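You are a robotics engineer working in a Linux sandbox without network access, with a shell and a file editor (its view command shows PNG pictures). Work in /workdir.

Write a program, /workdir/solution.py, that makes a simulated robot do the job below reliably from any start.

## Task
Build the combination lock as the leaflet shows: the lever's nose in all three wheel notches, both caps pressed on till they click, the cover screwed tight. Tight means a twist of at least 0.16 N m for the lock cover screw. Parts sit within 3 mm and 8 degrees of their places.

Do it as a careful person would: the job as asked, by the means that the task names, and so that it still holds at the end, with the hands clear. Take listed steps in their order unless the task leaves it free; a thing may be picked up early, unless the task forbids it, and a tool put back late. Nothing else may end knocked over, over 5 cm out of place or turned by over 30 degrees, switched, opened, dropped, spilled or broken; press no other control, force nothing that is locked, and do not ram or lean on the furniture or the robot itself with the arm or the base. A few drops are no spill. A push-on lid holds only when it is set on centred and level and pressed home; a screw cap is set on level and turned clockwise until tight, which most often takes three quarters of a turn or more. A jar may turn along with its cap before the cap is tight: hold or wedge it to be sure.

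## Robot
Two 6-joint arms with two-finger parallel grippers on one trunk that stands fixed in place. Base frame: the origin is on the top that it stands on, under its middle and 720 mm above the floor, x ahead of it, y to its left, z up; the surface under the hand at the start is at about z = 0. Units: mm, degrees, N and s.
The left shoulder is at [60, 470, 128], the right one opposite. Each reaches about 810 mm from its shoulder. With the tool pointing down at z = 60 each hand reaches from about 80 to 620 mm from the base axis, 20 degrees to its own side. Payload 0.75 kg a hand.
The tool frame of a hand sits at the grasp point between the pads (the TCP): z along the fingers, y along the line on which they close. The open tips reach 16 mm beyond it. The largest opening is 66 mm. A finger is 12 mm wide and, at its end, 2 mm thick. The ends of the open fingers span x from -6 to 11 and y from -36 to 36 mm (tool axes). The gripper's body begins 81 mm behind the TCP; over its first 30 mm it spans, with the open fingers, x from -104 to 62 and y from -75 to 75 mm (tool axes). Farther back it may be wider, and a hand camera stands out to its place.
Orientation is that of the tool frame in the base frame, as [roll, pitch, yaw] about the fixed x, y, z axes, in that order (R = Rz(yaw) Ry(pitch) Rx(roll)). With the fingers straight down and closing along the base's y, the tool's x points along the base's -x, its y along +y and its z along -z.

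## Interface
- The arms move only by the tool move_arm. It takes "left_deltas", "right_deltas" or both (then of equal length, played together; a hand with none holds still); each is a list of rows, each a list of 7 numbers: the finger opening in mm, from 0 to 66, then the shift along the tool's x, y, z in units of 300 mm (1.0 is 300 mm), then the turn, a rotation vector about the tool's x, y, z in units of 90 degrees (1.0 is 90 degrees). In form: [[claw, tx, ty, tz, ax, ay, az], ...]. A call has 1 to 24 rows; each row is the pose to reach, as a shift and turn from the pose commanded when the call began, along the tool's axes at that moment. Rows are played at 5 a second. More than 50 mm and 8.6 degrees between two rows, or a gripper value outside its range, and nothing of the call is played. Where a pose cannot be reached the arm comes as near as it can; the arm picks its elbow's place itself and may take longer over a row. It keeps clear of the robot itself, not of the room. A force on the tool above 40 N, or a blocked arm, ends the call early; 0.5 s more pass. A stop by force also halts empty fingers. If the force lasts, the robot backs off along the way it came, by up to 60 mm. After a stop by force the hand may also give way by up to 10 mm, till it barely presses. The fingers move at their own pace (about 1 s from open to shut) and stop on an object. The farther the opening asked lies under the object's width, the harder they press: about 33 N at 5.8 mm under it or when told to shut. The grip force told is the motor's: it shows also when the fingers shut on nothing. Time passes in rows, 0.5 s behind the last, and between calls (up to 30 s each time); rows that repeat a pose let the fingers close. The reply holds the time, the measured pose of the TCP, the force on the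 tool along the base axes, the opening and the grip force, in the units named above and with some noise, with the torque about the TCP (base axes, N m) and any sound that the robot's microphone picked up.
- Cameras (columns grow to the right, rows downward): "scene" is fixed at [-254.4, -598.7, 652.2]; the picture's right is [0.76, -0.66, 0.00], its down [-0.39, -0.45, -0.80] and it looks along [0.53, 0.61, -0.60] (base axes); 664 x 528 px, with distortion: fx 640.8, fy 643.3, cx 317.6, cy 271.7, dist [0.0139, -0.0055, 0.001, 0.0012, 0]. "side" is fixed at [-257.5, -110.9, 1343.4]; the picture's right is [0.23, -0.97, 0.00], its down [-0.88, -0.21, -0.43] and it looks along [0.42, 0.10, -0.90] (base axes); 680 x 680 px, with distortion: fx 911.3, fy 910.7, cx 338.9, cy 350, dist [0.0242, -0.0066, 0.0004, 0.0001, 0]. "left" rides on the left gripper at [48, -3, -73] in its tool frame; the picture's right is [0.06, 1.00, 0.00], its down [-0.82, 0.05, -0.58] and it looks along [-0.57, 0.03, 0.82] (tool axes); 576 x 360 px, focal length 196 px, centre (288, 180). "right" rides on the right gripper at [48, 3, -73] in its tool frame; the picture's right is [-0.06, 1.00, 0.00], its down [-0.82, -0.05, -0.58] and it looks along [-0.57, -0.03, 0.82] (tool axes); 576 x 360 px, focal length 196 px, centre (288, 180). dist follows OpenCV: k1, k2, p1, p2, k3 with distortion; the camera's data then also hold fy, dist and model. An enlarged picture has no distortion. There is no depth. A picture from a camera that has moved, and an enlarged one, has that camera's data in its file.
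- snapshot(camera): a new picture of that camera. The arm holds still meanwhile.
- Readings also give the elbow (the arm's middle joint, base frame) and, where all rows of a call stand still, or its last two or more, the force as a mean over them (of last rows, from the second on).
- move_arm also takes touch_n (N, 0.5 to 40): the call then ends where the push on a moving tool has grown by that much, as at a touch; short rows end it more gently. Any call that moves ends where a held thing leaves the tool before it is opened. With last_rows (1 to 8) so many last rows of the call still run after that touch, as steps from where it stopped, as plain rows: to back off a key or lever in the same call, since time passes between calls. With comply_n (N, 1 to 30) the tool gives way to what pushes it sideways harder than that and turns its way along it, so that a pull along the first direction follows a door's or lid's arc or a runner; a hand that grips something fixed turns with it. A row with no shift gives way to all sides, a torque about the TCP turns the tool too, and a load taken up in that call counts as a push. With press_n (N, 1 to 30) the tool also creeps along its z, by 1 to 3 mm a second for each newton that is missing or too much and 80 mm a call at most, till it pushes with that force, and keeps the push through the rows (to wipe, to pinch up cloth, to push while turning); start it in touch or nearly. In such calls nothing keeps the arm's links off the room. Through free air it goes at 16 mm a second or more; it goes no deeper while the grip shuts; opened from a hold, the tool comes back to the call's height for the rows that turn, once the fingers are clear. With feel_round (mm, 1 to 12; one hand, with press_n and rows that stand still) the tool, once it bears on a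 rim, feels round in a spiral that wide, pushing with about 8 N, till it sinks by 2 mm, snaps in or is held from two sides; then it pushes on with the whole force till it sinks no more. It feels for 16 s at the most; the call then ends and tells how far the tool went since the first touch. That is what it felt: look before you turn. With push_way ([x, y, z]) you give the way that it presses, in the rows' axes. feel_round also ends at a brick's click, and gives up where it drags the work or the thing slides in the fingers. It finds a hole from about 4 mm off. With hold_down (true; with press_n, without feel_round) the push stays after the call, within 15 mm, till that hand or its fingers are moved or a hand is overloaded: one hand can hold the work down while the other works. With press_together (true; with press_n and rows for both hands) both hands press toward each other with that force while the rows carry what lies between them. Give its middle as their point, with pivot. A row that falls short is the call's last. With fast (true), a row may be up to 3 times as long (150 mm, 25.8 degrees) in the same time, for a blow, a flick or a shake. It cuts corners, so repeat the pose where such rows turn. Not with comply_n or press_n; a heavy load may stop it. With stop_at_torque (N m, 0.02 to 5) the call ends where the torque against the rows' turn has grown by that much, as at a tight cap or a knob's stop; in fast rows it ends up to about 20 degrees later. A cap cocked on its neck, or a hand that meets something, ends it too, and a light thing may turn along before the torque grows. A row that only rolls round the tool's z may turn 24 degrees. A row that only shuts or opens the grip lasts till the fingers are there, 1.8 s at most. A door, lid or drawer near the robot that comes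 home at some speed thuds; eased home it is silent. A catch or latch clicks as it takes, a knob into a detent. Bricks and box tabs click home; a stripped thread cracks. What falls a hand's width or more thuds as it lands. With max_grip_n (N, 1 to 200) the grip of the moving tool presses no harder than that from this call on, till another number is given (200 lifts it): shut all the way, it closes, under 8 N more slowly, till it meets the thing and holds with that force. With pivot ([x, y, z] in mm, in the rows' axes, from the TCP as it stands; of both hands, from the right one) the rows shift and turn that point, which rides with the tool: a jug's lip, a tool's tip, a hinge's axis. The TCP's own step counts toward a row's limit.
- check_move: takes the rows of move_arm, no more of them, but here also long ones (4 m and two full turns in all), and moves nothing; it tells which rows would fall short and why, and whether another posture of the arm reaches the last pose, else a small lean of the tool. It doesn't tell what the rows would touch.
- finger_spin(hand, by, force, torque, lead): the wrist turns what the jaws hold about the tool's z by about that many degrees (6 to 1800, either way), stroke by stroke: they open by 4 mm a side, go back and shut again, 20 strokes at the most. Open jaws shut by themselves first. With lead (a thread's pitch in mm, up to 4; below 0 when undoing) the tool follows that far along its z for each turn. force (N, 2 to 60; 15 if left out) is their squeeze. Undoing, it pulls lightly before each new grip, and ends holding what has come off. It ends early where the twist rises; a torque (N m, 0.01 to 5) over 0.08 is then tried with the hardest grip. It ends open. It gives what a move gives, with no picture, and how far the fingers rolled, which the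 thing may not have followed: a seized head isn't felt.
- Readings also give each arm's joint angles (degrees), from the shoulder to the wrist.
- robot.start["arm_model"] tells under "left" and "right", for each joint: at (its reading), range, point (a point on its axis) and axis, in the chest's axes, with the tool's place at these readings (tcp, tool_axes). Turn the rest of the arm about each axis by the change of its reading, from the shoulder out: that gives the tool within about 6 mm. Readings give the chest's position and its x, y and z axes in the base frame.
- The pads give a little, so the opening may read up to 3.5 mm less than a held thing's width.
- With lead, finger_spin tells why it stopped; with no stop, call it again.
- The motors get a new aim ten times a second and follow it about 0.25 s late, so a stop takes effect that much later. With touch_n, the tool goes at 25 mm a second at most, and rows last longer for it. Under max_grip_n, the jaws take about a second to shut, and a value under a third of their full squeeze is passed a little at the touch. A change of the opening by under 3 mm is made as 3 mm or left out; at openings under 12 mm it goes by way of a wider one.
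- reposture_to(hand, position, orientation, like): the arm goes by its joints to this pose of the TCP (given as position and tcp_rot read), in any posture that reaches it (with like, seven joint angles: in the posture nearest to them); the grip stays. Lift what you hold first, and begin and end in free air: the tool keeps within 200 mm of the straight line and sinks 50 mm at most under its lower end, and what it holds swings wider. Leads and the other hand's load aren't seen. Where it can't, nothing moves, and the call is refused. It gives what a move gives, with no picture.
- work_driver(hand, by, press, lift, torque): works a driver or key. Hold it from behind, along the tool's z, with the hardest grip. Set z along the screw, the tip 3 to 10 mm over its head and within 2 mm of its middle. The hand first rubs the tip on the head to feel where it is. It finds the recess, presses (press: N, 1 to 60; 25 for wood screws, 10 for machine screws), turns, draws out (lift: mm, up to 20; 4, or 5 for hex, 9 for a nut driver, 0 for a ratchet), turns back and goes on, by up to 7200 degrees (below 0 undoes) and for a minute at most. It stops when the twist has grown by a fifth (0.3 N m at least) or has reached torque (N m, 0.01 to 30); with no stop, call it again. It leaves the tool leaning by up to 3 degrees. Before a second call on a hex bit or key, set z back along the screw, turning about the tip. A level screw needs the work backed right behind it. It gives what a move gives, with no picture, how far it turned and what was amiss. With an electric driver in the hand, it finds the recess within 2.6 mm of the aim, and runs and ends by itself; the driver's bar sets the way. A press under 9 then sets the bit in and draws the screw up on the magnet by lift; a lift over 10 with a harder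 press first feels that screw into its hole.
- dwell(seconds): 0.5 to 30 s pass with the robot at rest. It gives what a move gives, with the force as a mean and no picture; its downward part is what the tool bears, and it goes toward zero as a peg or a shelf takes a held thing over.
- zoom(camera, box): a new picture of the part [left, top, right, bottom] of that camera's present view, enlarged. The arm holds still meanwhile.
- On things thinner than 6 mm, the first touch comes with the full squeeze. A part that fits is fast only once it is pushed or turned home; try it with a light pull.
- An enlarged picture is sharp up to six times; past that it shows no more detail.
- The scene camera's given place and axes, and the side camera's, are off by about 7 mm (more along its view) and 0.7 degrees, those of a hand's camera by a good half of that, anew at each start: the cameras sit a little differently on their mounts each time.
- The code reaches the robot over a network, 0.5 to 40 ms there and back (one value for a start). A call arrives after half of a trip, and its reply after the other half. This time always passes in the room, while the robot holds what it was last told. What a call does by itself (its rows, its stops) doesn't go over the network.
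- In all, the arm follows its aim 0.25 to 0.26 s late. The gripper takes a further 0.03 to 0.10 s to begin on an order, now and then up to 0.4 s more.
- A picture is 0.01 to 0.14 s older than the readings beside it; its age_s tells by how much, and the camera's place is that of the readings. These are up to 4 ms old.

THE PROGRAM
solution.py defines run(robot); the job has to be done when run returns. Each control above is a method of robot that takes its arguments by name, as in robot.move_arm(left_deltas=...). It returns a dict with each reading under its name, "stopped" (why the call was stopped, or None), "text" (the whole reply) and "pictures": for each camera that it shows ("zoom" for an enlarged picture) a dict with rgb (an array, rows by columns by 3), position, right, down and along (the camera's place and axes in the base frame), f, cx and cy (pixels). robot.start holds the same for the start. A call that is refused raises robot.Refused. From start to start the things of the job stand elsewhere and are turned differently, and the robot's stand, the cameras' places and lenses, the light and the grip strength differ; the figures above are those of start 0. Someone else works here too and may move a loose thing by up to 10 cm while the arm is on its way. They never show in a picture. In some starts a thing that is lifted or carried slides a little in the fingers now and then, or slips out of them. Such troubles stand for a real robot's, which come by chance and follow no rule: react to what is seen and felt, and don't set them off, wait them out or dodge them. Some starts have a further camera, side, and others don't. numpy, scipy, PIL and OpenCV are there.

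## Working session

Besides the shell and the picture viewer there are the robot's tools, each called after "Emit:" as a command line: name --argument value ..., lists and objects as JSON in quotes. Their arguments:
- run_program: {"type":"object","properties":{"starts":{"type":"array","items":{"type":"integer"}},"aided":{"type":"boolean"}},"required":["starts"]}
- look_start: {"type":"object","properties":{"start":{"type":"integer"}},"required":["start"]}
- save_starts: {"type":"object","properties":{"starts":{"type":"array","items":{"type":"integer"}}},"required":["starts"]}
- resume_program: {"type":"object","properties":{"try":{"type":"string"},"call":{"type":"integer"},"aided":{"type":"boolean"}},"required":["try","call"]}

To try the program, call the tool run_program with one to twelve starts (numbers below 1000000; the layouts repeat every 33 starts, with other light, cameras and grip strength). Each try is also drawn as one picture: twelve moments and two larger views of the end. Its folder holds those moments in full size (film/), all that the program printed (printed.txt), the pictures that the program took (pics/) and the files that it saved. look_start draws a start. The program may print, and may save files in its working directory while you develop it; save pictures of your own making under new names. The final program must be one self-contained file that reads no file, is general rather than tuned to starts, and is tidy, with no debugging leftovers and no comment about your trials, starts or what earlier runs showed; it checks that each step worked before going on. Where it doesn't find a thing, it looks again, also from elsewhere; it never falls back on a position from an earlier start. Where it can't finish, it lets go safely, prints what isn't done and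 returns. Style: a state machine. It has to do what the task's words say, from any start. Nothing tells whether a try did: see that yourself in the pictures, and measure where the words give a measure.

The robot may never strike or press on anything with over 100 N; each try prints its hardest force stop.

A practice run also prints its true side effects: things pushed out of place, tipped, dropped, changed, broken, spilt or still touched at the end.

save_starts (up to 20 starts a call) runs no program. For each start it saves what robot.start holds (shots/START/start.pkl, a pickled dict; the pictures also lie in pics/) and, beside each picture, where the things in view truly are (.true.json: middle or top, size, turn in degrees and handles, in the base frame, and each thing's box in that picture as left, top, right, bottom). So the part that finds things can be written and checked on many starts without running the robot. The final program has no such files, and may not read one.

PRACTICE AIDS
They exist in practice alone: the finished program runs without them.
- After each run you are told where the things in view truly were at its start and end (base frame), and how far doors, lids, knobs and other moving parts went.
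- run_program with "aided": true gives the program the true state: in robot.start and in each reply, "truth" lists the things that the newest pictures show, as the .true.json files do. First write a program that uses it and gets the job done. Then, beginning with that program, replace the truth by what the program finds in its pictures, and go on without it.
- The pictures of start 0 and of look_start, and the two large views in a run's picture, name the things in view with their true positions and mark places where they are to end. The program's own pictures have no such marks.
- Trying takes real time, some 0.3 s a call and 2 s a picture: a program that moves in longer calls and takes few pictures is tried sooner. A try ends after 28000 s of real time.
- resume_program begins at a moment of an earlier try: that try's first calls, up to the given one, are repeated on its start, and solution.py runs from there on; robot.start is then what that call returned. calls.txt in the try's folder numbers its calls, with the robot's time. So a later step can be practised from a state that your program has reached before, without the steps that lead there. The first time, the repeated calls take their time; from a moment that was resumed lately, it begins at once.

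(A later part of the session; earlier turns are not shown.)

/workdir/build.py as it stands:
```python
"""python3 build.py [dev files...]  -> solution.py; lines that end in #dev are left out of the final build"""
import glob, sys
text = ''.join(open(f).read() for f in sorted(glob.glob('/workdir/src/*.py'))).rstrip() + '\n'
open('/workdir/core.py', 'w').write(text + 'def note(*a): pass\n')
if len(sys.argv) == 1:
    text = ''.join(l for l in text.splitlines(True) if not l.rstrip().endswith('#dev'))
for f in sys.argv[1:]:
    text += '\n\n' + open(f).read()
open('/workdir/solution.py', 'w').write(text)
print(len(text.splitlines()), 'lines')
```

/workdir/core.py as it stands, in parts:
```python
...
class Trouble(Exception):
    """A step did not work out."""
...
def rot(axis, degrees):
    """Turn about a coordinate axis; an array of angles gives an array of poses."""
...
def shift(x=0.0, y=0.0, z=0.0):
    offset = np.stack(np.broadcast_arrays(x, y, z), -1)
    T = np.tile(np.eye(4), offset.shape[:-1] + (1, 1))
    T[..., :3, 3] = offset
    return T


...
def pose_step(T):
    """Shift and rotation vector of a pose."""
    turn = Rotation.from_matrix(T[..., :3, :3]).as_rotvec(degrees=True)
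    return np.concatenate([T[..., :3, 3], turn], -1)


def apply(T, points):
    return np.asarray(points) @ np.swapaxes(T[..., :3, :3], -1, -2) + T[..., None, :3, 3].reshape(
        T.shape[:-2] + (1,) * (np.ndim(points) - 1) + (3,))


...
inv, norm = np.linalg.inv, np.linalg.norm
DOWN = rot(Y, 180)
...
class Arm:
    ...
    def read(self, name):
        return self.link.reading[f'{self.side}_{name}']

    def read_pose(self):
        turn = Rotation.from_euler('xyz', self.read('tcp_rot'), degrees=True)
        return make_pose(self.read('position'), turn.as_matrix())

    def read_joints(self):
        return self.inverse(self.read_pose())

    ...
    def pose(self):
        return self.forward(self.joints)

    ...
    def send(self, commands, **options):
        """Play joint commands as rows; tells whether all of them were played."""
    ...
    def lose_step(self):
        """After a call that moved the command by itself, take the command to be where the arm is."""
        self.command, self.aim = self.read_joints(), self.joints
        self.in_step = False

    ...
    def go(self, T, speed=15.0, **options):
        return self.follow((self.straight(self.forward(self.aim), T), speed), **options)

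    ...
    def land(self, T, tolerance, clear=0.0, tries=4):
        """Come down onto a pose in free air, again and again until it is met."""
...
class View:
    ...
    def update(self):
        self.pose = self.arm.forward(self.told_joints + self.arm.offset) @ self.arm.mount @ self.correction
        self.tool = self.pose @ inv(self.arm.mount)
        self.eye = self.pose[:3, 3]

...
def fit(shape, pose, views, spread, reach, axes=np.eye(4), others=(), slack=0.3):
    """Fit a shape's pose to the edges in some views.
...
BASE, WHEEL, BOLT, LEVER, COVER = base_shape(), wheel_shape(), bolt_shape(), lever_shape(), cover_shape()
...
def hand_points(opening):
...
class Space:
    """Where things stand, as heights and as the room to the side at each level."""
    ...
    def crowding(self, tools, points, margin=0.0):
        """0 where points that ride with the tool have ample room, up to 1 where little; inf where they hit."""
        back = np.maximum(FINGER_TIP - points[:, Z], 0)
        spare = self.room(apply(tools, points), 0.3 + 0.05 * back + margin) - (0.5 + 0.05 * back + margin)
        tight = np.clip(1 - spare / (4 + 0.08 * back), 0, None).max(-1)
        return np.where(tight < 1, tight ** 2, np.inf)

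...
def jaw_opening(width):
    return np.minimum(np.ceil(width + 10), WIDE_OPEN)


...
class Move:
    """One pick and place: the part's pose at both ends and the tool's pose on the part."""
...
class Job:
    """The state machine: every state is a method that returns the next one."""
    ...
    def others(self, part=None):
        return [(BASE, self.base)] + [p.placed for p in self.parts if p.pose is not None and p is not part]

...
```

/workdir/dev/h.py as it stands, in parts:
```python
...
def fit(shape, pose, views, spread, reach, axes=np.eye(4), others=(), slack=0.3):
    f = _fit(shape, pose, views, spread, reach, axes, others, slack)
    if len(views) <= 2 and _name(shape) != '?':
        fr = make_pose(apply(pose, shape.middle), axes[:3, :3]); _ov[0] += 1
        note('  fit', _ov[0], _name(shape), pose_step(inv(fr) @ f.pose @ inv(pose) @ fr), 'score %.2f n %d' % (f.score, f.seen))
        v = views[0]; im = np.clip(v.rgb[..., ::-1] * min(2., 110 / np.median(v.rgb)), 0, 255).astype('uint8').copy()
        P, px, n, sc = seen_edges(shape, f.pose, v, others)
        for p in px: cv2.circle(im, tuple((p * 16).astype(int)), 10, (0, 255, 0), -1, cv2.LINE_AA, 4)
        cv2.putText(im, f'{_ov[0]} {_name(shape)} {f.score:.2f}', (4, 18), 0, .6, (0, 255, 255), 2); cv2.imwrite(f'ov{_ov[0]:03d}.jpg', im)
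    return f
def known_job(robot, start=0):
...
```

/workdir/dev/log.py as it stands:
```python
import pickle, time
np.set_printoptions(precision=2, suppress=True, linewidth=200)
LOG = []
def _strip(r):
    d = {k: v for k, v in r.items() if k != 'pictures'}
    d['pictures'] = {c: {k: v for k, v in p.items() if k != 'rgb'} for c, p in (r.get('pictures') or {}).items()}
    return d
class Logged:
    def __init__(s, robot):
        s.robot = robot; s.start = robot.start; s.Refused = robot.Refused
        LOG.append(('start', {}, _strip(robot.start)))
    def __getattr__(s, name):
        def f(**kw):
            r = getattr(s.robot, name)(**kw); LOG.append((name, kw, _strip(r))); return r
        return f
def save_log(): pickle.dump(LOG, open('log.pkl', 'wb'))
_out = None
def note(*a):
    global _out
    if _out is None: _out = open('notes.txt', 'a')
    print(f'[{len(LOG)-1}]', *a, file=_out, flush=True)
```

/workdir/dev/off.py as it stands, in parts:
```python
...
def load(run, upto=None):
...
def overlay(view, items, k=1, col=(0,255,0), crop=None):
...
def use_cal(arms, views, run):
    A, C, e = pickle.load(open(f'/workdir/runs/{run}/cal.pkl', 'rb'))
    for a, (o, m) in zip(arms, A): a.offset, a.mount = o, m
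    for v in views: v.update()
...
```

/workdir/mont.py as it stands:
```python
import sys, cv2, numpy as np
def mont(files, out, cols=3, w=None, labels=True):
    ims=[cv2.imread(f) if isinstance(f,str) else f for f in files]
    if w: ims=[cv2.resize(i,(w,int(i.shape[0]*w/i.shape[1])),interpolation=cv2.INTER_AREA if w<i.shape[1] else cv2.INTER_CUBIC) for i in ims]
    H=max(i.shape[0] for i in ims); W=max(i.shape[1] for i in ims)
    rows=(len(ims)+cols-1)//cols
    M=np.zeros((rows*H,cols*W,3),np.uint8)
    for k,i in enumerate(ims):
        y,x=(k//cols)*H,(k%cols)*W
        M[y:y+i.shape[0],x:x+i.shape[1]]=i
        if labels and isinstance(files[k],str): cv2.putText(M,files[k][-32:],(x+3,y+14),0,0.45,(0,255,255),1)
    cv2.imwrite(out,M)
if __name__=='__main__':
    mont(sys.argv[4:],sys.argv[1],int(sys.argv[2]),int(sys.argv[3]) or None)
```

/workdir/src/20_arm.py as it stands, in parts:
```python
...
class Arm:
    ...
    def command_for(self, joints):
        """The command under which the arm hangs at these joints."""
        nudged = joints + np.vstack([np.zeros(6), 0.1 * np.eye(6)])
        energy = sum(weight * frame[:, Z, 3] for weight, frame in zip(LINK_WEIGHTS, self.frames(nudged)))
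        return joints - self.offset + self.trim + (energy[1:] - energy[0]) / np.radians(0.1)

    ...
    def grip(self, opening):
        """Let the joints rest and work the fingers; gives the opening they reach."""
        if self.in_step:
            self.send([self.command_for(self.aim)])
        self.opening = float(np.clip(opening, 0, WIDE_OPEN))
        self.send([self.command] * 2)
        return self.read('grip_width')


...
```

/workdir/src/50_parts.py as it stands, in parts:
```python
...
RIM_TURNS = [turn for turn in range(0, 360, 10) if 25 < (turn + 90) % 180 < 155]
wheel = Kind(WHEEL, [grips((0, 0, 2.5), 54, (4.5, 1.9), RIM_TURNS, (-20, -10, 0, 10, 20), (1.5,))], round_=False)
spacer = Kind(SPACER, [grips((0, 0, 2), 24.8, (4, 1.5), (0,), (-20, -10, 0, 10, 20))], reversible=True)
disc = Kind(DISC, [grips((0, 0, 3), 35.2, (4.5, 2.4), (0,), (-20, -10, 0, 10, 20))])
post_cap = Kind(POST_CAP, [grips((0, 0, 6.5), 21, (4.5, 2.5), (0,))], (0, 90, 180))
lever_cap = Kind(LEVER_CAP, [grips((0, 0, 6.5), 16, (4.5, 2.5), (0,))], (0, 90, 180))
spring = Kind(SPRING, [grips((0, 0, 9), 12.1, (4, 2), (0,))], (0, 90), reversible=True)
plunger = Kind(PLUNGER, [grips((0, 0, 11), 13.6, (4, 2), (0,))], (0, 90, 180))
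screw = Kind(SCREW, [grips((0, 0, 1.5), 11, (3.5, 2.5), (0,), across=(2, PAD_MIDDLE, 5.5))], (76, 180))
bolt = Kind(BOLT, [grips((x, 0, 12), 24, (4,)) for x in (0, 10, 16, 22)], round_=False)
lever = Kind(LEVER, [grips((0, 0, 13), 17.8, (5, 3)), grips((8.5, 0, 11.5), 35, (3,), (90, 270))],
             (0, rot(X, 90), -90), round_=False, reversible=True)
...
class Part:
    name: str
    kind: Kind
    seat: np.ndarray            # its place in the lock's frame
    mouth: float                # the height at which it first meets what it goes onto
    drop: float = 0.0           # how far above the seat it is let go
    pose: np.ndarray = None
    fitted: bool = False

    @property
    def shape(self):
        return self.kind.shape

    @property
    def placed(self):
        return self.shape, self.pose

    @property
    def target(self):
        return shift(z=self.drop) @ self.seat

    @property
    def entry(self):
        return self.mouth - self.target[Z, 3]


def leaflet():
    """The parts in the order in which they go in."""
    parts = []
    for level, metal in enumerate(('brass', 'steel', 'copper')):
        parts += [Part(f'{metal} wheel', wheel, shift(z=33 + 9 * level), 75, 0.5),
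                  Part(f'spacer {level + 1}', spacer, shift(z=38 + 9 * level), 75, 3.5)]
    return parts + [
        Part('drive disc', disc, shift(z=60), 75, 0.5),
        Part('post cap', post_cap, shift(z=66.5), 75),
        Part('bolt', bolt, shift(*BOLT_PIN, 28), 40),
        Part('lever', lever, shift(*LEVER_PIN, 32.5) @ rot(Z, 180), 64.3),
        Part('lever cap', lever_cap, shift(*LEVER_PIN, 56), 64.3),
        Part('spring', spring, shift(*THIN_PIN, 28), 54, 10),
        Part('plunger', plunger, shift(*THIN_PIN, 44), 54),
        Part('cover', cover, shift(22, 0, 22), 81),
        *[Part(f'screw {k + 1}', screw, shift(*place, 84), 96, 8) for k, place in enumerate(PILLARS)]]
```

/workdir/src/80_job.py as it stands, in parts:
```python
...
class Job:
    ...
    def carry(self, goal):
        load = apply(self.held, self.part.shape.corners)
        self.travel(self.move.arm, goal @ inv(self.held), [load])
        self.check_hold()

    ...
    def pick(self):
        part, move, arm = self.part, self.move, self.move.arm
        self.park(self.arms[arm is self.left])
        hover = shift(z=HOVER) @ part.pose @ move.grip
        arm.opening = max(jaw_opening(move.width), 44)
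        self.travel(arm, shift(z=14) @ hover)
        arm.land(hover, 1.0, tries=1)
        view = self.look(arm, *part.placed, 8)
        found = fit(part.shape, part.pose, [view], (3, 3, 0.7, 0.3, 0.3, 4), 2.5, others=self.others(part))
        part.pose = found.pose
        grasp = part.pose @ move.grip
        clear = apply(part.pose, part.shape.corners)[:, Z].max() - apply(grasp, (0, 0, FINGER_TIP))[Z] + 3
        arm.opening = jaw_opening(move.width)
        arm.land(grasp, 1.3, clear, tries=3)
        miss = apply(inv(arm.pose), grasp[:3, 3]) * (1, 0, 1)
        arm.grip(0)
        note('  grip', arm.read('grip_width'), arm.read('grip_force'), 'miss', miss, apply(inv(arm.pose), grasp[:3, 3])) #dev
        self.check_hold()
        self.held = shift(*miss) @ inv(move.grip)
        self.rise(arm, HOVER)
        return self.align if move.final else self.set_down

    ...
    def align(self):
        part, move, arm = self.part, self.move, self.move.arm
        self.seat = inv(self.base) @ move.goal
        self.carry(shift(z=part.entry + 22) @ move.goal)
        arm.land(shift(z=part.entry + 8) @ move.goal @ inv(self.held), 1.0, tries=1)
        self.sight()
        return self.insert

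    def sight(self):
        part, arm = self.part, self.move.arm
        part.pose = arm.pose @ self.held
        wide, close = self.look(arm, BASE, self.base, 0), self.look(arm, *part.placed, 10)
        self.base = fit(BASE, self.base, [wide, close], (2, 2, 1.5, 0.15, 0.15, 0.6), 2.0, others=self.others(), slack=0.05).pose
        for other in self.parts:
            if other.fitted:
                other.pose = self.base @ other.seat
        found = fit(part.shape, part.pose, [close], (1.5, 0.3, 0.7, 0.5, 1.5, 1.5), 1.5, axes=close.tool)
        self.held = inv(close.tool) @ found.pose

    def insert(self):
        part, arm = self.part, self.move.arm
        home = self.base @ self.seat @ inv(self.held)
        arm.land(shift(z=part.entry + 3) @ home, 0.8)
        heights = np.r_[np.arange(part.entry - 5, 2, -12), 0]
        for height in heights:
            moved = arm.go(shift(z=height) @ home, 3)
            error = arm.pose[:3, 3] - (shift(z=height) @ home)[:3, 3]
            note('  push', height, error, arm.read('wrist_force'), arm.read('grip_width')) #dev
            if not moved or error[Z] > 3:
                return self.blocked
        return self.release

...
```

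View /workdir/pics/m1.png

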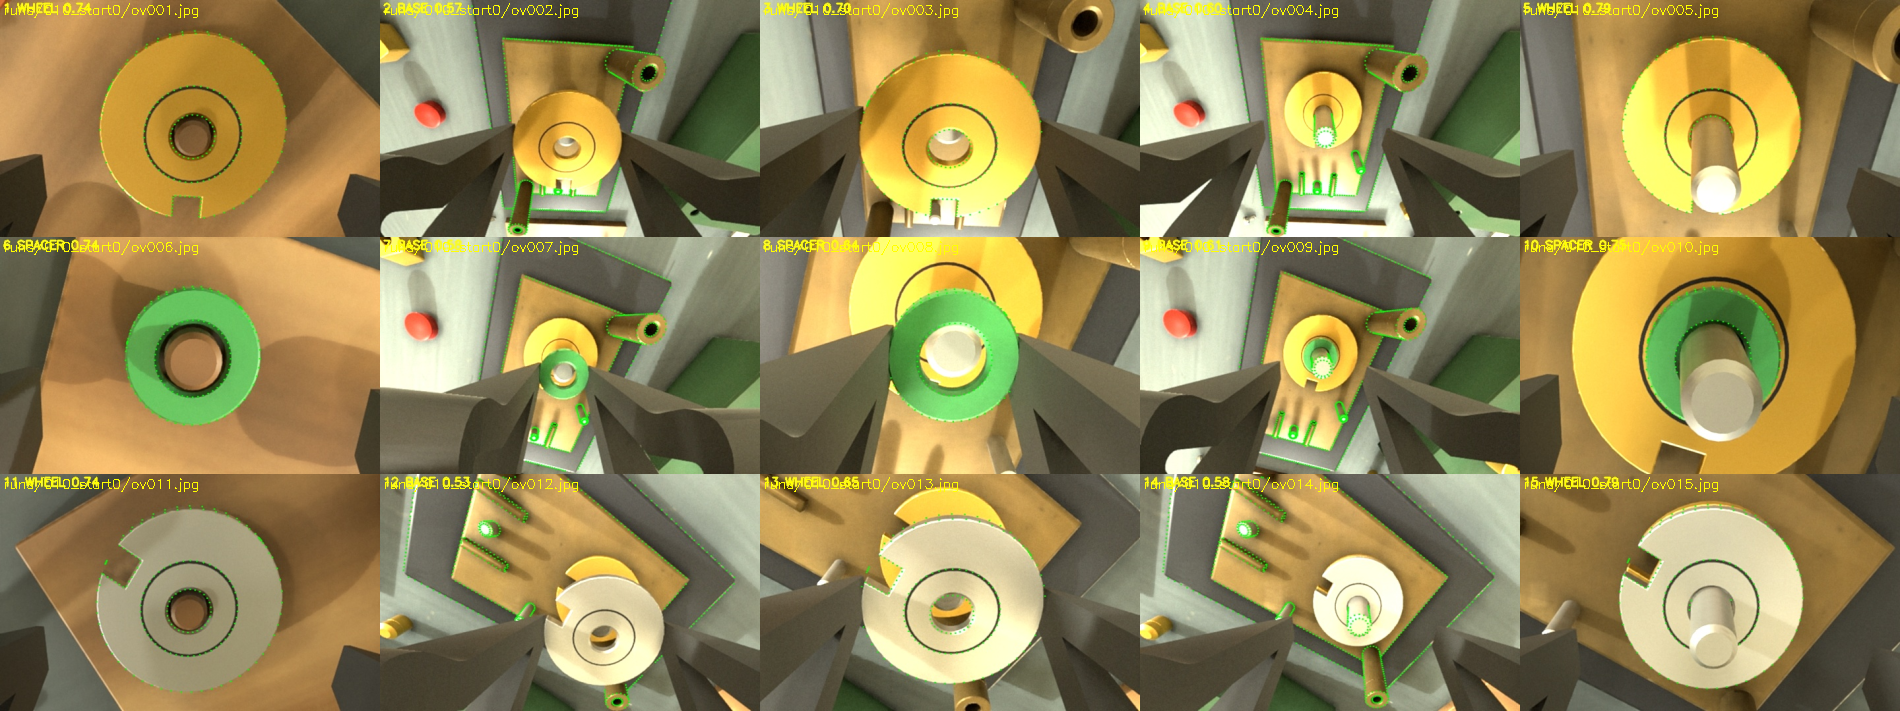

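```bash
cd /workdir && cat >> dev/h.py <<'E'
ARM_KEYS = ('offset', 'trim', 'opening', 'command', 'aim', 'in_step', 'lens', 'frame', 'told_mount', 'mount')
def save_state(job, tag, offset=0):
    n = len(LOG) - 1 + offset; m = job.move
    d = dict(reading=_strip(job.link.reading), arms=[{k: getattr(a, k) for k in ARM_KEYS} for a in job.arms],
             parts=[{k: v for k, v in vars(p).items() if k != 'kind'} for p in job.parts], part=job.part and job.parts.index(job.part),
             move=m and dict(vars(m), arm=job.arms.index(m.arm)), n=n,
             rest={k: v for k, v in vars(job).items() if isinstance(v, (np.ndarray, int, float, str, type(None))) and k not in ('part', 'move', 'space')})
    d['rest']['ground'] = job.ground.astype(np.float16)
    pickle.dump(d, open(f'state_{n}.pkl', 'wb')); note('STATE', n, tag)
def load_state(robot, path):
    d = pickle.load(open('/workdir/runs/' + path, 'rb')); real = robot.start
    class Pre: start = pickle.load(open('/workdir/shots/0/start.pkl', 'rb'))
    job = Job(Pre); job.link.robot = Logged(robot); job.link.reading = real if 'left_position' in real else d['reading']
    vars(job).update(d['rest']); job.ground = job.ground.astype(np.float32)
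    for a, v in zip(job.arms, d['arms']): vars(a).update(v)
    for p, v in zip(job.parts, d['parts']): vars(p).update(v)
    if d['part'] is not None: job.part = job.parts[d['part']]
    if d['move']: job.move = Move(**dict(d['move'], arm=job.arms[d['move']['arm']]))
    job.space = Space(job.ground, job.others(job.part))
    return job, d['n']
def drive(job, state, until=lambda: False, offset=0):
    try:
        while state and not until():
            if state.__name__ in ('choose', 'insert', 'release', 'tighten'): save_state(job, state.__name__ + ' ' + (job.part.name if job.part else ''), offset)
            state = state()
    finally:
        save_log()
E
python3 - <<'E'
s=open('/workdir/dev/log.py').read()
s=s.replace("LOG.append((name, kw, _strip(r))); return r","LOG.append((name, kw, _strip(r)))\n            extra = [l for l in r.get('text', '').splitlines() if l.split(':')[0].split('_')[0] not in ('left', 'right', 't', 'chest position', 'chest axes')]\n            if extra and name not in ('zoom', 'snapshot'): note('  >>', name, ' | '.join(extra)[:400])\n            return r")
open('/workdir/dev/log.py','w').write(s)
E
python3 - <<'E'
import pickle
L=pickle.load(open('/workdir/runs/010_start0/log.pkl','rb')); print(L[9][2]['text']); print(L[9][2].keys()); print(L[1][2]['text'][:300])
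E
cat > dev/e8.py <<'E'
class J(Job):
    def insert(self):
        part, arm = self.part, self.move.arm
        if 'cap' not in part.name: return Job.insert(self)
        home = self.base @ self.seat @ inv(self.held)
        arm.land(shift(z=part.entry + 3) @ home, 0.8)
        for height in (5, 2, -1, -4, -8, -12, -16, -20):
            moved = arm.go(shift(z=height) @ home, 3)
            note('  press', height, arm.pose[:3, 3] - home[:3, 3], arm.read('wrist_force'), arm.read('grip_width'))
            if not moved or 'click' in self.link.reading['text']: break
        arm.go(shift(z=arm.pose[2, 3] - home[2, 3]) @ home, 5)
        return self.release
    def blocked(self):
        arm = self.move.arm
        arm.send([arm.command] * 5, press_n=8, feel_round=4); arm.lose_step()
        home = self.base @ self.seat @ inv(self.held)
        note('  felt', arm.pose[:3, 3] - home[:3, 3])
        if arm.pose[2, 3] - home[2, 3] > 4: raise Trouble('blocked')
        return self.release
def run(robot):
    job = known_job(robot); job.__class__ = J
    drive(job, job.choose, lambda: job.parts[-2].fitted)
E
python3 build.py dev/log.py dev/known.py dev/h.py dev/e8.py
```

```text
t: 15.6
left_position: [409.7, 356.1, 31.5]
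left_tcp_rot: [178.8, -0.6, 120.9]
left_wrist_force: [-2.2, 0.5, 0.2]
left_mean force: [-2.88, 1.07, 0.01]
left_torque: [0.09, 0.05, -0.04]
left_grip_width: 53.0
left_grip_force: 33.1
left_joint angles: [18.7, 12.7, 0.0, 113.4, -1.7, 53.6, -39.4]
left_elbow: [177.0, 430.1, 407.9]
right_position: [298.3, -384.8, 232.0]
right_tcp_rot: [-178.7, 0.0, -156.2]
right_wrist_force: [3.5, 2.0, 1.2]
right_mean force: [3.3, 1.8, 1.51]
right_torque: [-0.02, 0.04, -0.05]
right_grip_width: 66.0
right_grip_force: 0.1
right_joint angles: [20.7, -20.1, 0.0, 109.8, -1.3, 90.3, -3.2]
right_elbow: [16.1, -487.0, 430.0]
left joints allow a turn about the tool's z of: [130.0, -210.0]
chest position: [-0.1, 0.0, 128.1]
chest axes: [[1.0, 0.0, 0.0], [0.0, 1.0, 0.0], [0.0, 0.0, 1.0]]
dict_keys(['stopped', 'text', 't', 'left_position', 'left_tcp_rot', 'left_wrist_force', 'left_mean force', 'left_torque', 'left_grip_width', 'left_grip_force', 'left_joint angles', 'left_elbow', 'right_position', 'right_tcp_rot', 'right_wrist_force', 'right_mean force', 'right_torque', 'right_grip_width', 'right_grip_force', 'right_joint angles', 'right_elbow', "left joints allow a turn about the tool's z of", 'chest position', 'chest axes', 'pictures'])
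t: 1.2
left_position: [339.2, 244.5, 219.6]
left_tcp_rot: [179.2, -1.0, 179.8]
left_wrist_force: [-0.9, -0.5, -1.2]
left_torque: [-0.04, -0.08, 0.02]
left_grip_width: 66.0
left_grip_force: 0.0
left_joint angles: [39.0, 0.8, 0.0, 90.8, 0.0, 89.8, 38.8]
left_elbow: [109.0, 429.9, 427.0]
right_position
1239 lines
```

Emit:
run_program --starts '[0]'

```text
start 0: the program crashed; ended at 121 s after 69 calls; force stops 0; side effects: sl wheel1 is still touched; picture: runs/011_start0/film.png
truly, at the start (base frame, mm): brass lock wheel middle [409.0, 357.0, 21.0], turned -58.0 degrees; wheel spacer middle [490.0, 366.0, 20.0], turned -93.0 degrees; steel lock wheel middle [320.0, 271.0, 21.0], turned -153.0 degrees; wheel spacer middle [487.0, 308.0, 20.0], turned -93.0 degrees; copper lock wheel middle [324.0, 361.0, 21.0], turned -23.0 degrees; wheel spacer middle [484.0, 250.0, 20.0], turned -93.0 degrees; drive disc middle [405.0, 267.0, 21.0], turned -93.0 degrees; lock bolt middle [150.0, -320.0, 18.0], turned -67.0 degrees; lock lever middle [143.0, 115.0, 12.0], turned -61.0 degrees; relock spring middle [377.0, -324.0, 8.0], turned -1.0 degrees; relock plunger middle [394.0, -52.0, 11.0], turned 170.0 degrees; lock cover middle [437.0, 51.0, 39.0], turned 79.0 degrees; post cap middle [161.0, 56.0, 6.0], turned 44.0 degrees; lever cap middle [167.0, -217.0, 6.0], turned -114.0 degrees; lock cover screw middle [192.0, -88.0, 4.0], turned 26.0 degrees; lock cover screw middle [98.0, -219.0, 4.0], turned -57.0 degrees
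truly, at the end (base frame, mm): brass lock wheel middle [278.0, 72.0, 37.0], turned -90.0 degrees; wheel spacer middle [278.0, 72.0, 41.0], turned -74.0 degrees; steel lock wheel middle [278.0, 72.0, 45.0], turned -87.0 degrees; wheel spacer middle [486.0, 309.0, 20.0], turned -93.0 degrees; copper lock wheel middle [323.0, 361.0, 21.0], turned -23.0 degrees; wheel spacer middle [484.0, 251.0, 20.0], turned -93.0 degrees; drive disc middle [404.0, 268.0, 21.0], turned -93.0 degrees; lock bolt middle [150.0, -320.0, 18.0], turned -67.0 degrees; lock lever middle [143.0, 115.0, 12.0], turned -61.0 degrees; relock spring middle [377.0, -324.0, 8.0], turned -1.0 degrees; relock plunger middle [394.0, -52.0, 11.0], turned 170.0 degrees; lock cover middle [437.0, 51.0, 39.0], turned 79.0 degrees; post cap middle [161.0, 56.0, 6.0], turned 44.0 degrees; lever cap middle [167.0, -217.0, 6.0], turned -114.0 degrees; lock cover screw middle [192.0, -88.0, 4.0], turned 26.0 degrees; lock cover screw middle [98.0, -219.0, 4.0], turned -57.0 degrees
Traceback (most recent call last):
  File "solution.py", line 1239, in run
    drive(job, job.choose, lambda: job.parts[-2].fitted)
    ~~~~~^^^^^^^^^^^^^^^^^^^^^^^^^^^^^^^^^^^^^^^^^^^^^^^
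  File "solution.py", line 1213, in drive
    state = state()
  File "solution.py", line 1235, in blocked
    if arm.pose[2, 3] - home[2, 3] > 4: raise Trouble('blocked')
                                        ^^^^^^^^^^^^^^^^^^^^^^^^
<run_path>.Trouble: blocked
```

```bash
cd /workdir && grep -v "allow a turn" runs/011_start0/notes.txt | tail -48; python3 - <<'E'
import pickle
L=pickle.load(open('/workdir/runs/011_start0/log.pkl','rb')); print(L[-1][2]['text'][:900])
E
sed -i "s/'chest position', 'chest axes')\]/'chest position', 'chest axes') and 'allow a turn' not in l]/" dev/log.py; python3 mont.py pics/m1.png 3 576 runs/011_start0/ov01[1-3].jpg
```

```text
[14] STATE 14 insert brass wheel
[15]   land [ 0.11 -0.68 -0.05] [-0.09  0.09 -0.14  0.29 -0.   -0.14]
[16]   push 36.5 [0.55 0.36 0.81] [0.3, -1.6, 3.4] 53.0
[17]   push 24.5 [0.22 0.48 0.3 ] [1.6, -2.2, 1.8] 53.0
[18]   push 12.5 [0.08 0.4  0.7 ] [1.1, -1.0, 2.5] 53.0
[19]   push 0.0 [0.06 0.72 1.41] [0.5, -2.2, 2.6] 53.0
[19] STATE 19 release brass wheel
[26]   fit 4 BASE [-0.05 -0.17  0.44  0.01 -0.03  0.06] score 0.59 n 896
[26]   fit 5 WHEEL [-0.2   0.14 -0.13 -0.37  0.05  0.01] score 0.79 n 132
[26] SEATED brass wheel [-0.12 -0.21 -0.13 -0.05 -0.37  0.01] 0.79
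[26] STATE 26 choose brass wheel
[26] PLAN spacer 1 left 5.7 final tilts [20, 20] [  22.   20.  106.  -24.   49. -100.] [ 69.  34.  76. -16.  83. -47.] pt [ 2.82  0.   13.68]
[28]   land [-0.37  0.32  1.37] [ 0.03 -0.35  0.29 -0.19 -0.22  0.18]
[29]   fit 6 SPACER [-0.46  0.13  0.34  0.01  0.01  0.  ] score 0.77 n 112
[30]   land [ 0.53 -1.08 -0.39] [ 0.01  0.18 -0.27  0.35  0.09 -0.32]
[32]   grip 23.3 33.0 miss [ 0.44 -0.   -0.26] [-0.97 -1.04 -0.16]
[35]   land [-0.14 -0.5   0.7 ] [-0.01 -0.01 -0.15  0.12  0.07  0.1 ]
[37]   fit 7 BASE [ 0.18  0.56 -0.02  0.06  0.06  0.05] score 0.59 n 463
[37]   fit 8 SPACER [-1.06 -0.18  0.3  -0.01  0.13 -0.03] score 0.64 n 92
[37] STATE 37 insert spacer 1
[38]   land [-0.8  -0.23  0.15] [ 0.1  -0.18  0.25  0.01 -0.25 -0.14]
[39]   land [0.68 0.46 0.16] [-0.13  0.12 -0.22  0.07  0.29 -0.13]
[40]   land [ 0.2  -0.33 -0.45] [-0.02 -0.01  0.07  0.02 -0.21  0.22]
[41]   push 28.5 [0.2  0.4  0.15] [0.2, -0.6, 3.8] 23.3
[42]   push 16.5 [0.32 0.45 0.86] [1.1, -2.9, 3.7] 23.3
[43]   push 4.5 [0.14 0.38 0.89] [1.0, -1.7, 2.7] 23.3
[44]   push 0.0 [0.35 0.39 1.4 ] [0.6, -2.0, 3.1] 23.3
[44] STATE 44 release spacer 1
[51]   fit 9 BASE [-0.09 -0.29 -0.34 -0.01 -0.08 -0.02] score 0.62 n 641
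[51]   fit 10 SPACER [-0.1  -0.05  1.68 -0.04  0.09  0.  ] score 0.78 n 87
[51] SEATED spacer 1 [ 0.04 -0.1   1.68 -0.09 -0.04  0.  ] 0.78
[51] STATE 51 choose spacer 1
[51] PLAN steel wheel left 3.5 final tilts [0, 0] [ 38.   7. 122.  -0.  51.   5.] [61. 25. 89. -0. 66. 92.] pt [ 1.5 -0.  13.8]
[53]   land [-0.34 -0.79 -0.09] [ 0.14  0.16 -0.18  0.02  0.21  0.28]
[54]   fit 11 WHEEL [ 0.11  0.06 -0.71  0.    0.06  0.15] score 0.74 n 167
[55]   land [-0.01  0.11 -0.61] [ 0.04 -0.03  0.19 -0.12 -0.34  0.13]
[57]   grip 53.0 33.0 miss [-0.07 -0.   -0.61] [-1.58 -0.18 -0.61]
[60]   land [-1.14 -0.57 -0.63] [ 0.19  0.02  0.09 -0.06 -0.12  0.41]
[62]   fit 12 BASE [ 0.21  0.38  0.09 -0.02  0.13  0.03] score 0.52 n 524
[62]   fit 13 WHEEL [-1.46 -0.2   1.66  0.12  0.65  0.65] score 0.32 n 160
[62] STATE 62 insert steel wheel
[63]   land [0.09 0.34 1.19] [-0.08 -0.23  0.13  0.12 -0.08 -0.46]
[64]   land [-0.01  0.15  0.67] [ 0.03 -0.15  0.11 -0.1  -0.09  0.42]
[65]   push 27.5 [-0.46 -1.24  0.98] [1.2, -1.6, 3.3] 53.0
[66]   push 15.5 [-0.59 -0.91  0.47] [0.6, -2.6, 2.3] 53.0
[67]   push 3.5 [-0.32 -0.89  1.26] [0.9, -1.4, 4.7] 53.0
[68]   push 0.0 [-0.12 -1.09  4.66] [-0.5, -0.1, 10.1] 53.0
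[69]   felt [-0.51 -1.58  4.16]
t: 120.6
left_position: [277.4, 69.6, 60.5]
left_tcp_rot: [-179.3, 2.1, -150.4]
left_wrist_force: [0.7, -1.2, 8.5]
left_mean force: [-0.95, 0.5, 9.87]
left_torque: [0.04, 0.02, -0.08]
left_grip_width: 53.0
left_grip_force: 32.8
left_joint angles: [62.4, 24.2, 0.0, 88.8, -2.2, 66.4, 92.8]
left_elbow: [141.9, 313.0, 377.2]
right_position: [297.2, -385.7, 232.4]
right_tcp_rot: [-178.6, 0.0, -156.2]
right_wrist_force: [0.6, 0.9, -0.1]
right_mean force: [-0.01, 0.28, 0.11]
right_torque: [-0.03, 0.03, -0.03]
right_grip_width: 66.0
right_grip_force: 0.1
right_joint angles: [20.7, -20.4, 0.0, 110.0, -1.4, 90.4, -3.2]
right_elbow: [15.0, -487.0, 430.0]
left joints allow a turn about the tool's z of: [260.0, -80.0]
the left tool went since the first touch: [0.0, -0.4, -0.2]
chest position: [-0.1, 0.0, 128.1]
chest axes: [[1.0, 0.0, 0.0001], [0.0, 1.0, 0.0], [-0.0001, 0.0, 1.0]]
```

View /workdir/pics/m1.png

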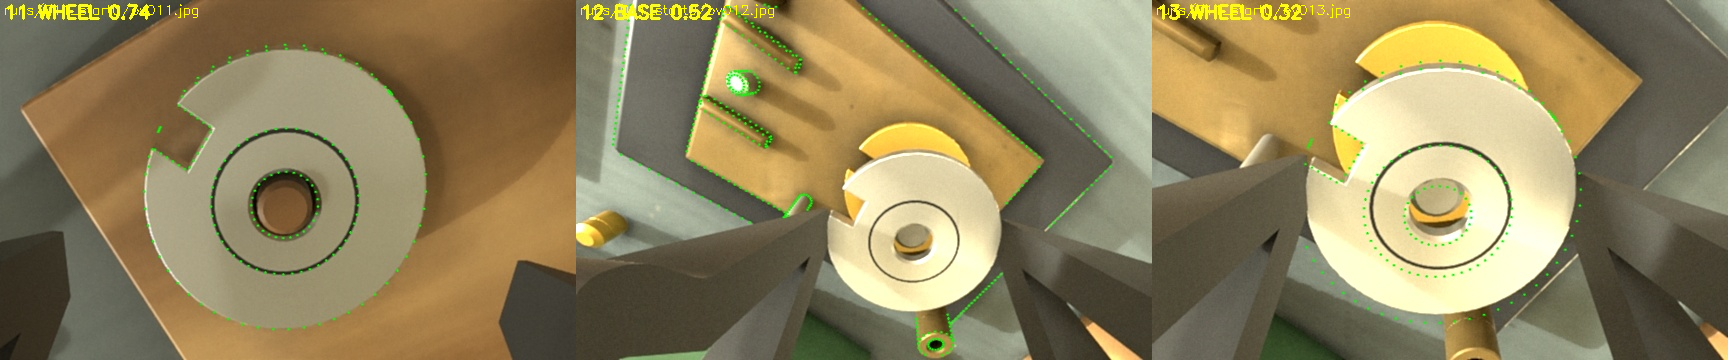

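```bash
cd /workdir && cat > /tmp/t8.py <<'E'
from dev.off import *
ims=[]
for run in ('010_start0','011_start0'):
    L,arms,views,truth=load(run); use_cal(arms,views,'008_start0')
    for v in views:
        if 50<v.width<55 and v.focal>450:
            T=v.tool@shift(1.5,0,13.8)@DOWN
            best=max((fit(WHEEL,T@rot(Z,a),[v],(3,1,3,3,8,10),4,axes=v.tool) for a in range(0,360,15)),key=lambda f:f.score)
            H=inv(v.tool)@best.pose; print(run,v.i,apply(H,(0,0,2.5)),H[:3,2]*57.3,round(best.score,2)); ims.append(overlay(v,[(WHEEL,best.pose)]))
mont(ims,'pics/m1.png',2)
E
python3 /tmp/t8.py
```

```text
010_start0 14 [-0.39  0.05 11.84] [  0.71  -0.75 -57.29] 0.71
010_start0 65 [-0.26  0.07 15.16] [  0.15  -0.28 -57.3 ] 0.73
011_start0 14 [ 0.5   0.09 11.47] [  0.15  -0.48 -57.3 ] 0.72
011_start0 62 [-0.67  0.06 17.03] [ -0.22  -0.24 -57.3 ] 0.72
```

```bash
cd /workdir && cat > /tmp/t9.py <<'E'
from dev.off import *
for run in ('010_start0','011_start0'):
    L,arms,views,truth=load(run); a=arms[0]; prev=None
    for i,(n,kw,r) in enumerate(L):
        if 'left_position' not in r: continue
        a.link.reading=r; T=a.read_pose(); q=a.read_joints()
        if n=='move_arm' and 'left_deltas' in kw and len(kw['left_deltas'])<=2: print(run,i,len(kw['left_deltas']),kw['left_deltas'][0][0],np.array(kw['left_deltas'][0][1:4])*300,'moved',pose_step(inv(prev)@T)[:3],q-pq,round(r['t']-pt,1))
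        prev=T;pq=q;pt=r['t']
E
python3 /tmp/t9.py
```

```text
010_start0 8 1 64.0 [-1.44  3.7  -5.63] moved [ 2.11 -2.11 -0.25] [-0.04 -0.   -0.05  0.21  0.95 -0.58] 0.8
010_start0 9 2 0.0 [-0.  0.  0.] moved [-1.79  1.26 -0.61] [ 0.05  0.04 -0.2  -0.05 -0.26  0.08] 1.5
010_start0 23 1 0.0 [-2.45  1.52 -6.36] moved [-0.   -0.2  -0.01] [-0.02  0.01 -0.02  0.1   0.06 -0.06] 0.8
010_start0 24 2 64.0 [-0.  0.  0.] moved [-0.4   0.31  0.01] [-0.01 -0.05  0.08  0.01 -0.26 -0.01] 1.1
010_start0 26 1 64.0 [ 1.91 -1.22  6.47] moved [-1.99  1.03 -0.01] [-0.   -0.02  0.03  0.02 -0.68  0.  ] 0.8
010_start0 27 2 64.0 [-0.  0.  0.] moved [ 0.1  0.  -0.1] [ 0.02  0.04 -0.08 -0.05  0.13  0.13] 0.9
010_start0 35 1 35.0 [ 4.52 -0.44 -5.08] moved [-0.87 -0.46  0.14] [-0.01 -0.01  0.06  0.03  0.18 -0.02] 0.7
010_start0 36 2 0.0 [-0. -0.  0.] moved [0.31 0.47 0.05] [ 0.02  0.02 -0.01  0.02 -0.13  0.11] 1.2
010_start0 48 1 0.0 [-1.39  0.69 -6.67] moved [ 0.97 -0.27 -0.35] [ 0.02 -0.15  0.17 -0.02  0.08  0.02] 0.8
010_start0 49 2 35.0 [ 0. -0.  0.] moved [-0.54  0.06  0.01] [-0.    0.04 -0.06  0.02 -0.08 -0.  ] 1.1
010_start0 51 1 35.0 [ 0.81 -0.37  6.65] moved [-1.1   0.11 -0.49] [-0.01  0.01 -0.11  0.06 -0.19 -0.01] 0.7
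010_start0 52 2 44.0 [0. 0. 0.] moved [ 0.52  0.03 -0.01] [-0.01 -0.03  0.05 -0.02  0.08 -0.01] 1.2
010_start0 59 1 64.0 [-4.08  1.75 -5.07] moved [ 1.02 -0.06 -0.82] [ 0.06  0.07 -0.29 -0.05  0.83 -0.13] 1.0
010_start0 60 2 0.0 [-0.  0.  0.] moved [-0.69 -0.14 -0.1 ] [ 0.02 -0.01 -0.01 -0.02 -0.18  0.04] 1.1
010_start0 73 1 0.0 [-0.24 -2.71 -6.39] moved [ 0.04  0.14 -0.  ] [ 0.    0.04 -0.06  0.01  0.12  0.  ] 0.7
010_start0 74 2 64.0 [ 0. -0.  0.] moved [-0.04 -0.14  0.  ] [-0.   -0.04  0.06 -0.01 -0.12 -0.  ] 1.2
010_start0 76 1 64.0 [-0.25  2.06  6.49] moved [ 0.06  0.27 -0.41] [-0.03 -0.01 -0.07  0.11  0.18  0.03] 0.8
010_start0 77 2 64.0 [ 0.  0. -0.] moved [-0.1   0.17 -0.1 ] [ 0.03 -0.03  0.03 -0.1   0.01  0.16] 0.9
011_start0 8 1 64.0 [-1.28  3.39 -5.28] moved [ 0.29 -0.29  0.09] [ 0.04 -0.01  0.04 -0.08  0.05  0.19] 0.8
011_start0 9 2 0.0 [-0.  0.  0.] moved [-0.07  0.31  0.01] [ 0.01  0.01 -0.01 -0.1  -0.06  0.17] 2.0
011_start0 20 1 0.0 [-2.46  1.54 -6.36] moved [ 0.  -0.   0.1] [ 0.    0.01  0.01 -0.   -0.02  0.  ] 0.8
011_start0 21 2 64.0 [ 0.  0. -0.] moved [ 0.89 -0.61 -0.02] [ 0.02  0.08 -0.14 -0.01  0.51  0.02] 1.1
011_start0 23 1 64.0 [ 1.9  -1.27  6.47] moved [ 0.1  -0.09 -0.5 ] [ 0.01 -0.06 -0.01  0.    0.07  0.  ] 0.7
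011_start0 24 2 64.0 [0. 0. 0.] moved [ 0.4 -0.4 -0.2] [ 0.   -0.02 -0.    0.04  0.16 -0.01] 0.9
011_start0 31 1 35.0 [ 5.37  0.74 -4.71] moved [ 0.83 -1.05 -0.01] [-0.02 -0.02  0.01 -0.32  0.22  0.1 ] 0.9
011_start0 32 2 0.0 [0. 0. 0.] moved [ 0.57  0.96 -0.1 ] [ 0.02 -0.01  0.01 -0.21 -0.28  0.25] 1.3
011_start0 45 1 0.0 [ 0.7   2.   -6.34] moved [ 0.07  0.   -0.19] [ 0.   -0.01 -0.02  0.    0.03 -0.01] 0.8
011_start0 46 2 35.0 [0. 0. 0.] moved [ 0.69 -0.51 -0.39] [ 0.    0.02 -0.11 -0.    0.37 -0.03] 1.1
011_start0 48 1 35.0 [-0.65 -1.11  6.29] moved [-1.12  1.05  0.12] [ 0.01 -0.01  0.05  0.01 -0.48 -0.07] 0.7
011_start0 49 2 44.0 [-0. -0.  0.] moved [ 0.65 -0.52 -0.3 ] [ 0.    0.04 -0.12 -0.02  0.37  0.25] 1.2
011_start0 56 1 64.0 [-3.8   2.02 -5.36] moved [1.64 0.12 0.18] [ 0.04 -0.01  0.06 -0.08  0.36  0.09] 0.7
011_start0 57 2 0.0 [0. 0. 0.] moved [-0.14 -0.02 -0.2 ] [ 0.01 -0.06  0.03 -0.01 -0.07  0.02] 1.7
```

```bash
cd /workdir && python3 - <<'E'
s=open('src/20_arm.py').read()
s=s.replace('''        """Let the joints rest and work the fingers; gives the opening they reach."""
        if self.in_step:
            self.send([self.command_for(self.aim)])
''','''        """Work the fingers on the spot; gives the opening they reach."""
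''')
open('src/20_arm.py','w').write(s)
s=open('src/50_parts.py').read()
s=s.replace("54, (4.5, 1.9), RIM_TURNS, (-20, -10, 0, 10, 20), (1.5,))","54, (7.5, 4.5, 1.9), RIM_TURNS, (-20, -10, 0, 10, 20))")
s=s.replace("24.8, (4, 1.5)","24.8, (7, 4, 1.5)").replace("35.2, (4.5, 2.4)","35.2, (7.5, 4.5, 2.4)")
s=s.replace("75, 0.5),\n                  Part(f'spacer","75, 3),\n                  Part(f'spacer").replace("9 * level), 75, 3.5)","9 * level), 75, 8)").replace("shift(z=60), 75, 0.5)","shift(z=60), 75, 3)")
s=s.replace("12.1, (4, 2)","12.1, (6.5, 4, 2)").replace("13.6, (4, 2)","13.6, (7, 4, 2)").replace("17.8, (5, 3)","17.8, (7, 3)")
s=s.replace("    drop: float = 0.0           # how far above the seat it is let go","    drop: float = 0.0           # how far above the seat it may be let go")
s=s.replace("return self.mouth - self.target[Z, 3]","return self.mouth - self.seat[Z, 3]")
s=s.replace("shift(*place, 84), 96, 8)","shift(*place, 92), 96)")
open('src/50_parts.py','w').write(s)
s=open('src/80_job.py').read()
s=s.replace('''        miss = apply(inv(arm.pose), grasp[:3, 3]) * (1, 0, 1)
        arm.grip(0)
''','''        arm.grip(0)
        miss = apply(inv(arm.pose), grasp[:3, 3]) * (1, 0, 1)
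''').replace(", 'miss', miss, apply(inv(arm.pose), grasp[:3, 3]))",", 'miss', miss)")
s=s.replace('''        self.seat = inv(self.base) @ move.goal
        self.carry(shift(z=part.entry + 22) @ move.goal)
        arm.land(shift(z=part.entry + 8) @ move.goal @ inv(self.held), 1.0, tries=1)
''','''        self.seat = shift(z=-part.drop) @ inv(self.base) @ move.goal
        self.carry(shift(z=part.entry + 26) @ self.base @ self.seat)
        arm.land(shift(z=part.entry + 12) @ self.base @ self.seat @ inv(self.held), 1.0, tries=1)
''')
s=s.replace('''        found = fit(part.shape, part.pose, [close], (1.5, 0.3, 0.7, 0.5, 1.5, 1.5), 1.5, axes=close.tool)
''','''        fits = [fit(part.shape, shift(z=-slid) @ part.pose, [close], (1.0, 0.3, 1.2, 0.5, 1.5, 1.5), 1.5, axes=close.tool) for slid in (0, 3, 6)]
        found = max(zip(fits, (0, 0.03, 0.04)), key=lambda pair: pair[0].score - pair[1])[0]
        note('  HELD', pose_step(inv(close.tool) @ found.pose @ inv(self.held)), [round(f.score, 2) for f in fits]) #dev
''')
s=s.replace('''        heights = np.r_[np.arange(part.entry - 5, 2, -12), 0]
''','''        lifts = np.arange(0, part.drop + 3, 0.5)
        free = np.isfinite(self.space.crowding(shift(z=lifts - 0.8) @ home, hand_points(jaw_opening(self.move.width))))
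        lowest = lifts[free.argmax()] if free.any() else part.drop
        heights = np.r_[np.arange(part.entry - 5, lowest + 2, -12), lowest]
''')
open('src/80_job.py','w').write(s)
s=open('dev/h.py').read()
s=s.replace("if len(views) <= 2 and","if len(views) <= 2 and")
open('dev/h.py','w').write(s)
s=open('dev/e8.py').read()
s=s.replace("if arm.pose[2, 3] - home[2, 3] > 4: raise Trouble('blocked')","if arm.pose[2, 3] - home[2, 3] > self.part.entry - 3: raise Trouble('blocked')")
open('dev/e8.py','w').write(s)
E
python3 build.py dev/log.py dev/known.py dev/h.py dev/e8.py; python3 /tmp/t6.py | grep PLAN | cut -c1-150
```

```text
1242 lines
PLAN brass wheel left 3.0 final tilts [0, 0] [ 18.  13. 113.  -0.  54. -39.] [ 62.  26.  89.  -0.  65. -28.] pt [ 3.5  0.  10.8]
PLAN spacer 1 left 7.1 final tilts [20, 20] [  22.   20.  106.  -24.   49. -100.] [ 69.  33.  77. -16.  83. -48.] pt [ 2.82  0.   13.68]
PLAN steel wheel left 3.1 final tilts [0, 0] [ 38.   7. 122.  -0.  51.   5.] [61. 24. 89. -0. 66. 91.] pt [ 3.5  0.  10.8]
PLAN spacer 2 left 5.9 final tilts [10, 10] [  24.   22.  100.   -8.   50. -140.] [61. 31. 76.  0. 83.  1.] pt [ 3.15  0.   13.77]
PLAN copper wheel left 3.0 final tilts [0, 0] [ 22.   1. 131.  -0.  48.  10.] [ 62.  24.  88.  -0.  68. -18.] pt [ 3.5  0.  10.8]
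PLAN spacer 3 left 5.4 final tilts [10, 10] [  31.   26.   93.   -8.   54. -133.] [60. 30. 76.  3. 84. 15.] pt [ 3.15  0.   13.77]
PLAN drive disc left 4.5 final tilts [0, 0] [ 31.  18. 105.  -0.  57. -17.] [61. 24. 86. -0. 70.  1.] pt [ 3.5  0.  14.3]
PLAN post cap left 4.0 final tilts [0, 0] [76. 24. 98. -0. 58.  0.] [61. 23. 86. -0. 71.  1.] pt [ 3.5  0.  19.8]
PLAN bolt right 6.9 final tilts [10, 10] [ 38. -25. 158.  14.  45.  95.] [ 62.  27.  87.   6.  57. 149.] pt [23.08  0.   27.44]
PLAN lever left 3.9 final tilts [5, 5] [ 77.  13. 116.  -2.  47.  19.] [ 63.  30.  81.   2.  65. -28.] pt [ 4.63 -0.   21.75]
PLAN lever cap right 3.2 final tilts [5, 5] [ 67.  -2. 137.  -0.  40.   1.] [67. 38. 62. -1. 74.  7.] pt [ 4.07  0.   17.78]
PLAN spring right 11.3 [130. -40.   0.] tilts [35, 35] [ 46.  14. 124. -46.  53. -56.] [ 65.  20. 113.  50.  45.  74.] pt [-1.66  0.   19.17]
PLAN spring left 3.1 final tilts [0, 0] [82. 39. 71. -0. 70.  7.] [60. 34. 74. -0. 73. 45.] pt [ 3.5  0.  18.3]
PLAN plunger right 6.0 final tilts [15, 15] [  55.   34.   82.  -11.   52. -139.] [ 58.  44.  55.  15.  78. 100.] pt [ 0.65  0.   19.43]
PLAN cover left 4.0 final tilts [10, 10] [  51.   39.   60.   -7.   73. -139.] [59. 29. 73.  9. 83. 57.] pt [-8.66  0.   78.74]
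PLAN screw 1 right 9.6 final tilts [51, 25] [ 94.  18. 129. -82.  47. 136.] [57. 31. 73. 25. 79. 82.] pt [ 4.87  0.   13.66]
PLAN screw 2 right 10.4 final tilts [51, 25] [115.  17. 131. -43.  72. 152.] [ 63.  42.  54.  13.  62. 149.] pt [ 4.87  0.   13.66]
```

Emit:
run_program --starts '[0]'

```text
start 0: the program crashed; ended at 298 s after 183 calls; force stops 0; side effects: none; picture: runs/012_start0/film.png
truly, at the start (base frame, mm): brass lock wheel middle [409.0, 357.0, 21.0], turned -58.0 degrees; wheel spacer middle [490.0, 366.0, 20.0], turned -93.0 degrees; steel lock wheel middle [320.0, 271.0, 21.0], turned -153.0 degrees; wheel spacer middle [487.0, 308.0, 20.0], turned -93.0 degrees; copper lock wheel middle [324.0, 361.0, 21.0], turned -23.0 degrees; wheel spacer middle [484.0, 250.0, 20.0], turned -93.0 degrees; drive disc middle [405.0, 267.0, 21.0], turned -93.0 degrees; lock bolt middle [150.0, -320.0, 18.0], turned -67.0 degrees; lock lever middle [143.0, 115.0, 12.0], turned -61.0 degrees; relock spring middle [377.0, -324.0, 8.0], turned -1.0 degrees; relock plunger middle [394.0, -52.0, 11.0], turned 170.0 degrees; lock cover middle [437.0, 51.0, 39.0], turned 79.0 degrees; post cap middle [161.0, 56.0, 6.0], turned 44.0 degrees; lever cap middle [167.0, -217.0, 6.0], turned -114.0 degrees; lock cover screw middle [192.0, -88.0, 4.0], turned 26.0 degrees; lock cover screw middle [98.0, -219.0, 4.0], turned -57.0 degrees
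truly, at the end (base frame, mm): brass lock wheel middle [278.0, 72.0, 37.0], turned -88.0 degrees; wheel spacer middle [278.0, 72.0, 41.0], turned 0.0 degrees; steel lock wheel middle [278.0, 72.0, 45.0], turned -89.0 degrees; wheel spacer middle [278.0, 72.0, 50.0], turned 15.0 degrees; copper lock wheel middle [278.0, 73.0, 54.0], turned -90.0 degrees; wheel spacer middle [278.0, 73.0, 59.0], turned 30.0 degrees; drive disc middle [278.0, 72.0, 64.0], turned -120.0 degrees; lock bolt middle [150.0, -320.0, 18.0], turned -67.0 degrees; lock lever middle [143.0, 115.0, 12.0], turned -61.0 degrees; relock spring middle [377.0, -324.0, 8.0], turned -1.0 degrees; relock plunger middle [394.0, -52.0, 11.0], turned 170.0 degrees; lock cover middle [437.0, 51.0, 39.0], turned 79.0 degrees; post cap middle [278.0, 72.0, 74.0], turned 60.0 degrees; lever cap middle [167.0, -217.0, 6.0], turned -114.0 degrees; lock cover screw middle [192.0, -88.0, 4.0], turned 26.0 degrees; lock cover screw middle [98.0, -219.0, 4.0], turned -57.0 degrees
Traceback (most recent call last):
  File "solution.py", line 1242, in run
    drive(job, job.choose, lambda: job.parts[-2].fitted)
    ~~~~~^^^^^^^^^^^^^^^^^^^^^^^^^^^^^^^^^^^^^^^^^^^^^^^
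  File "solution.py", line 1216, in drive
    state = state()
  File "solution.py", line 1070, in pick
    self.check_hold()
    ~~~~~~~~~~~~~~~^^
  File "solution.py", line 1022, in check_hold
    raise Trouble(f'the {self.part.name} is not in the fingers')
<run_path>.Trouble: the bolt is not in the fingers
```

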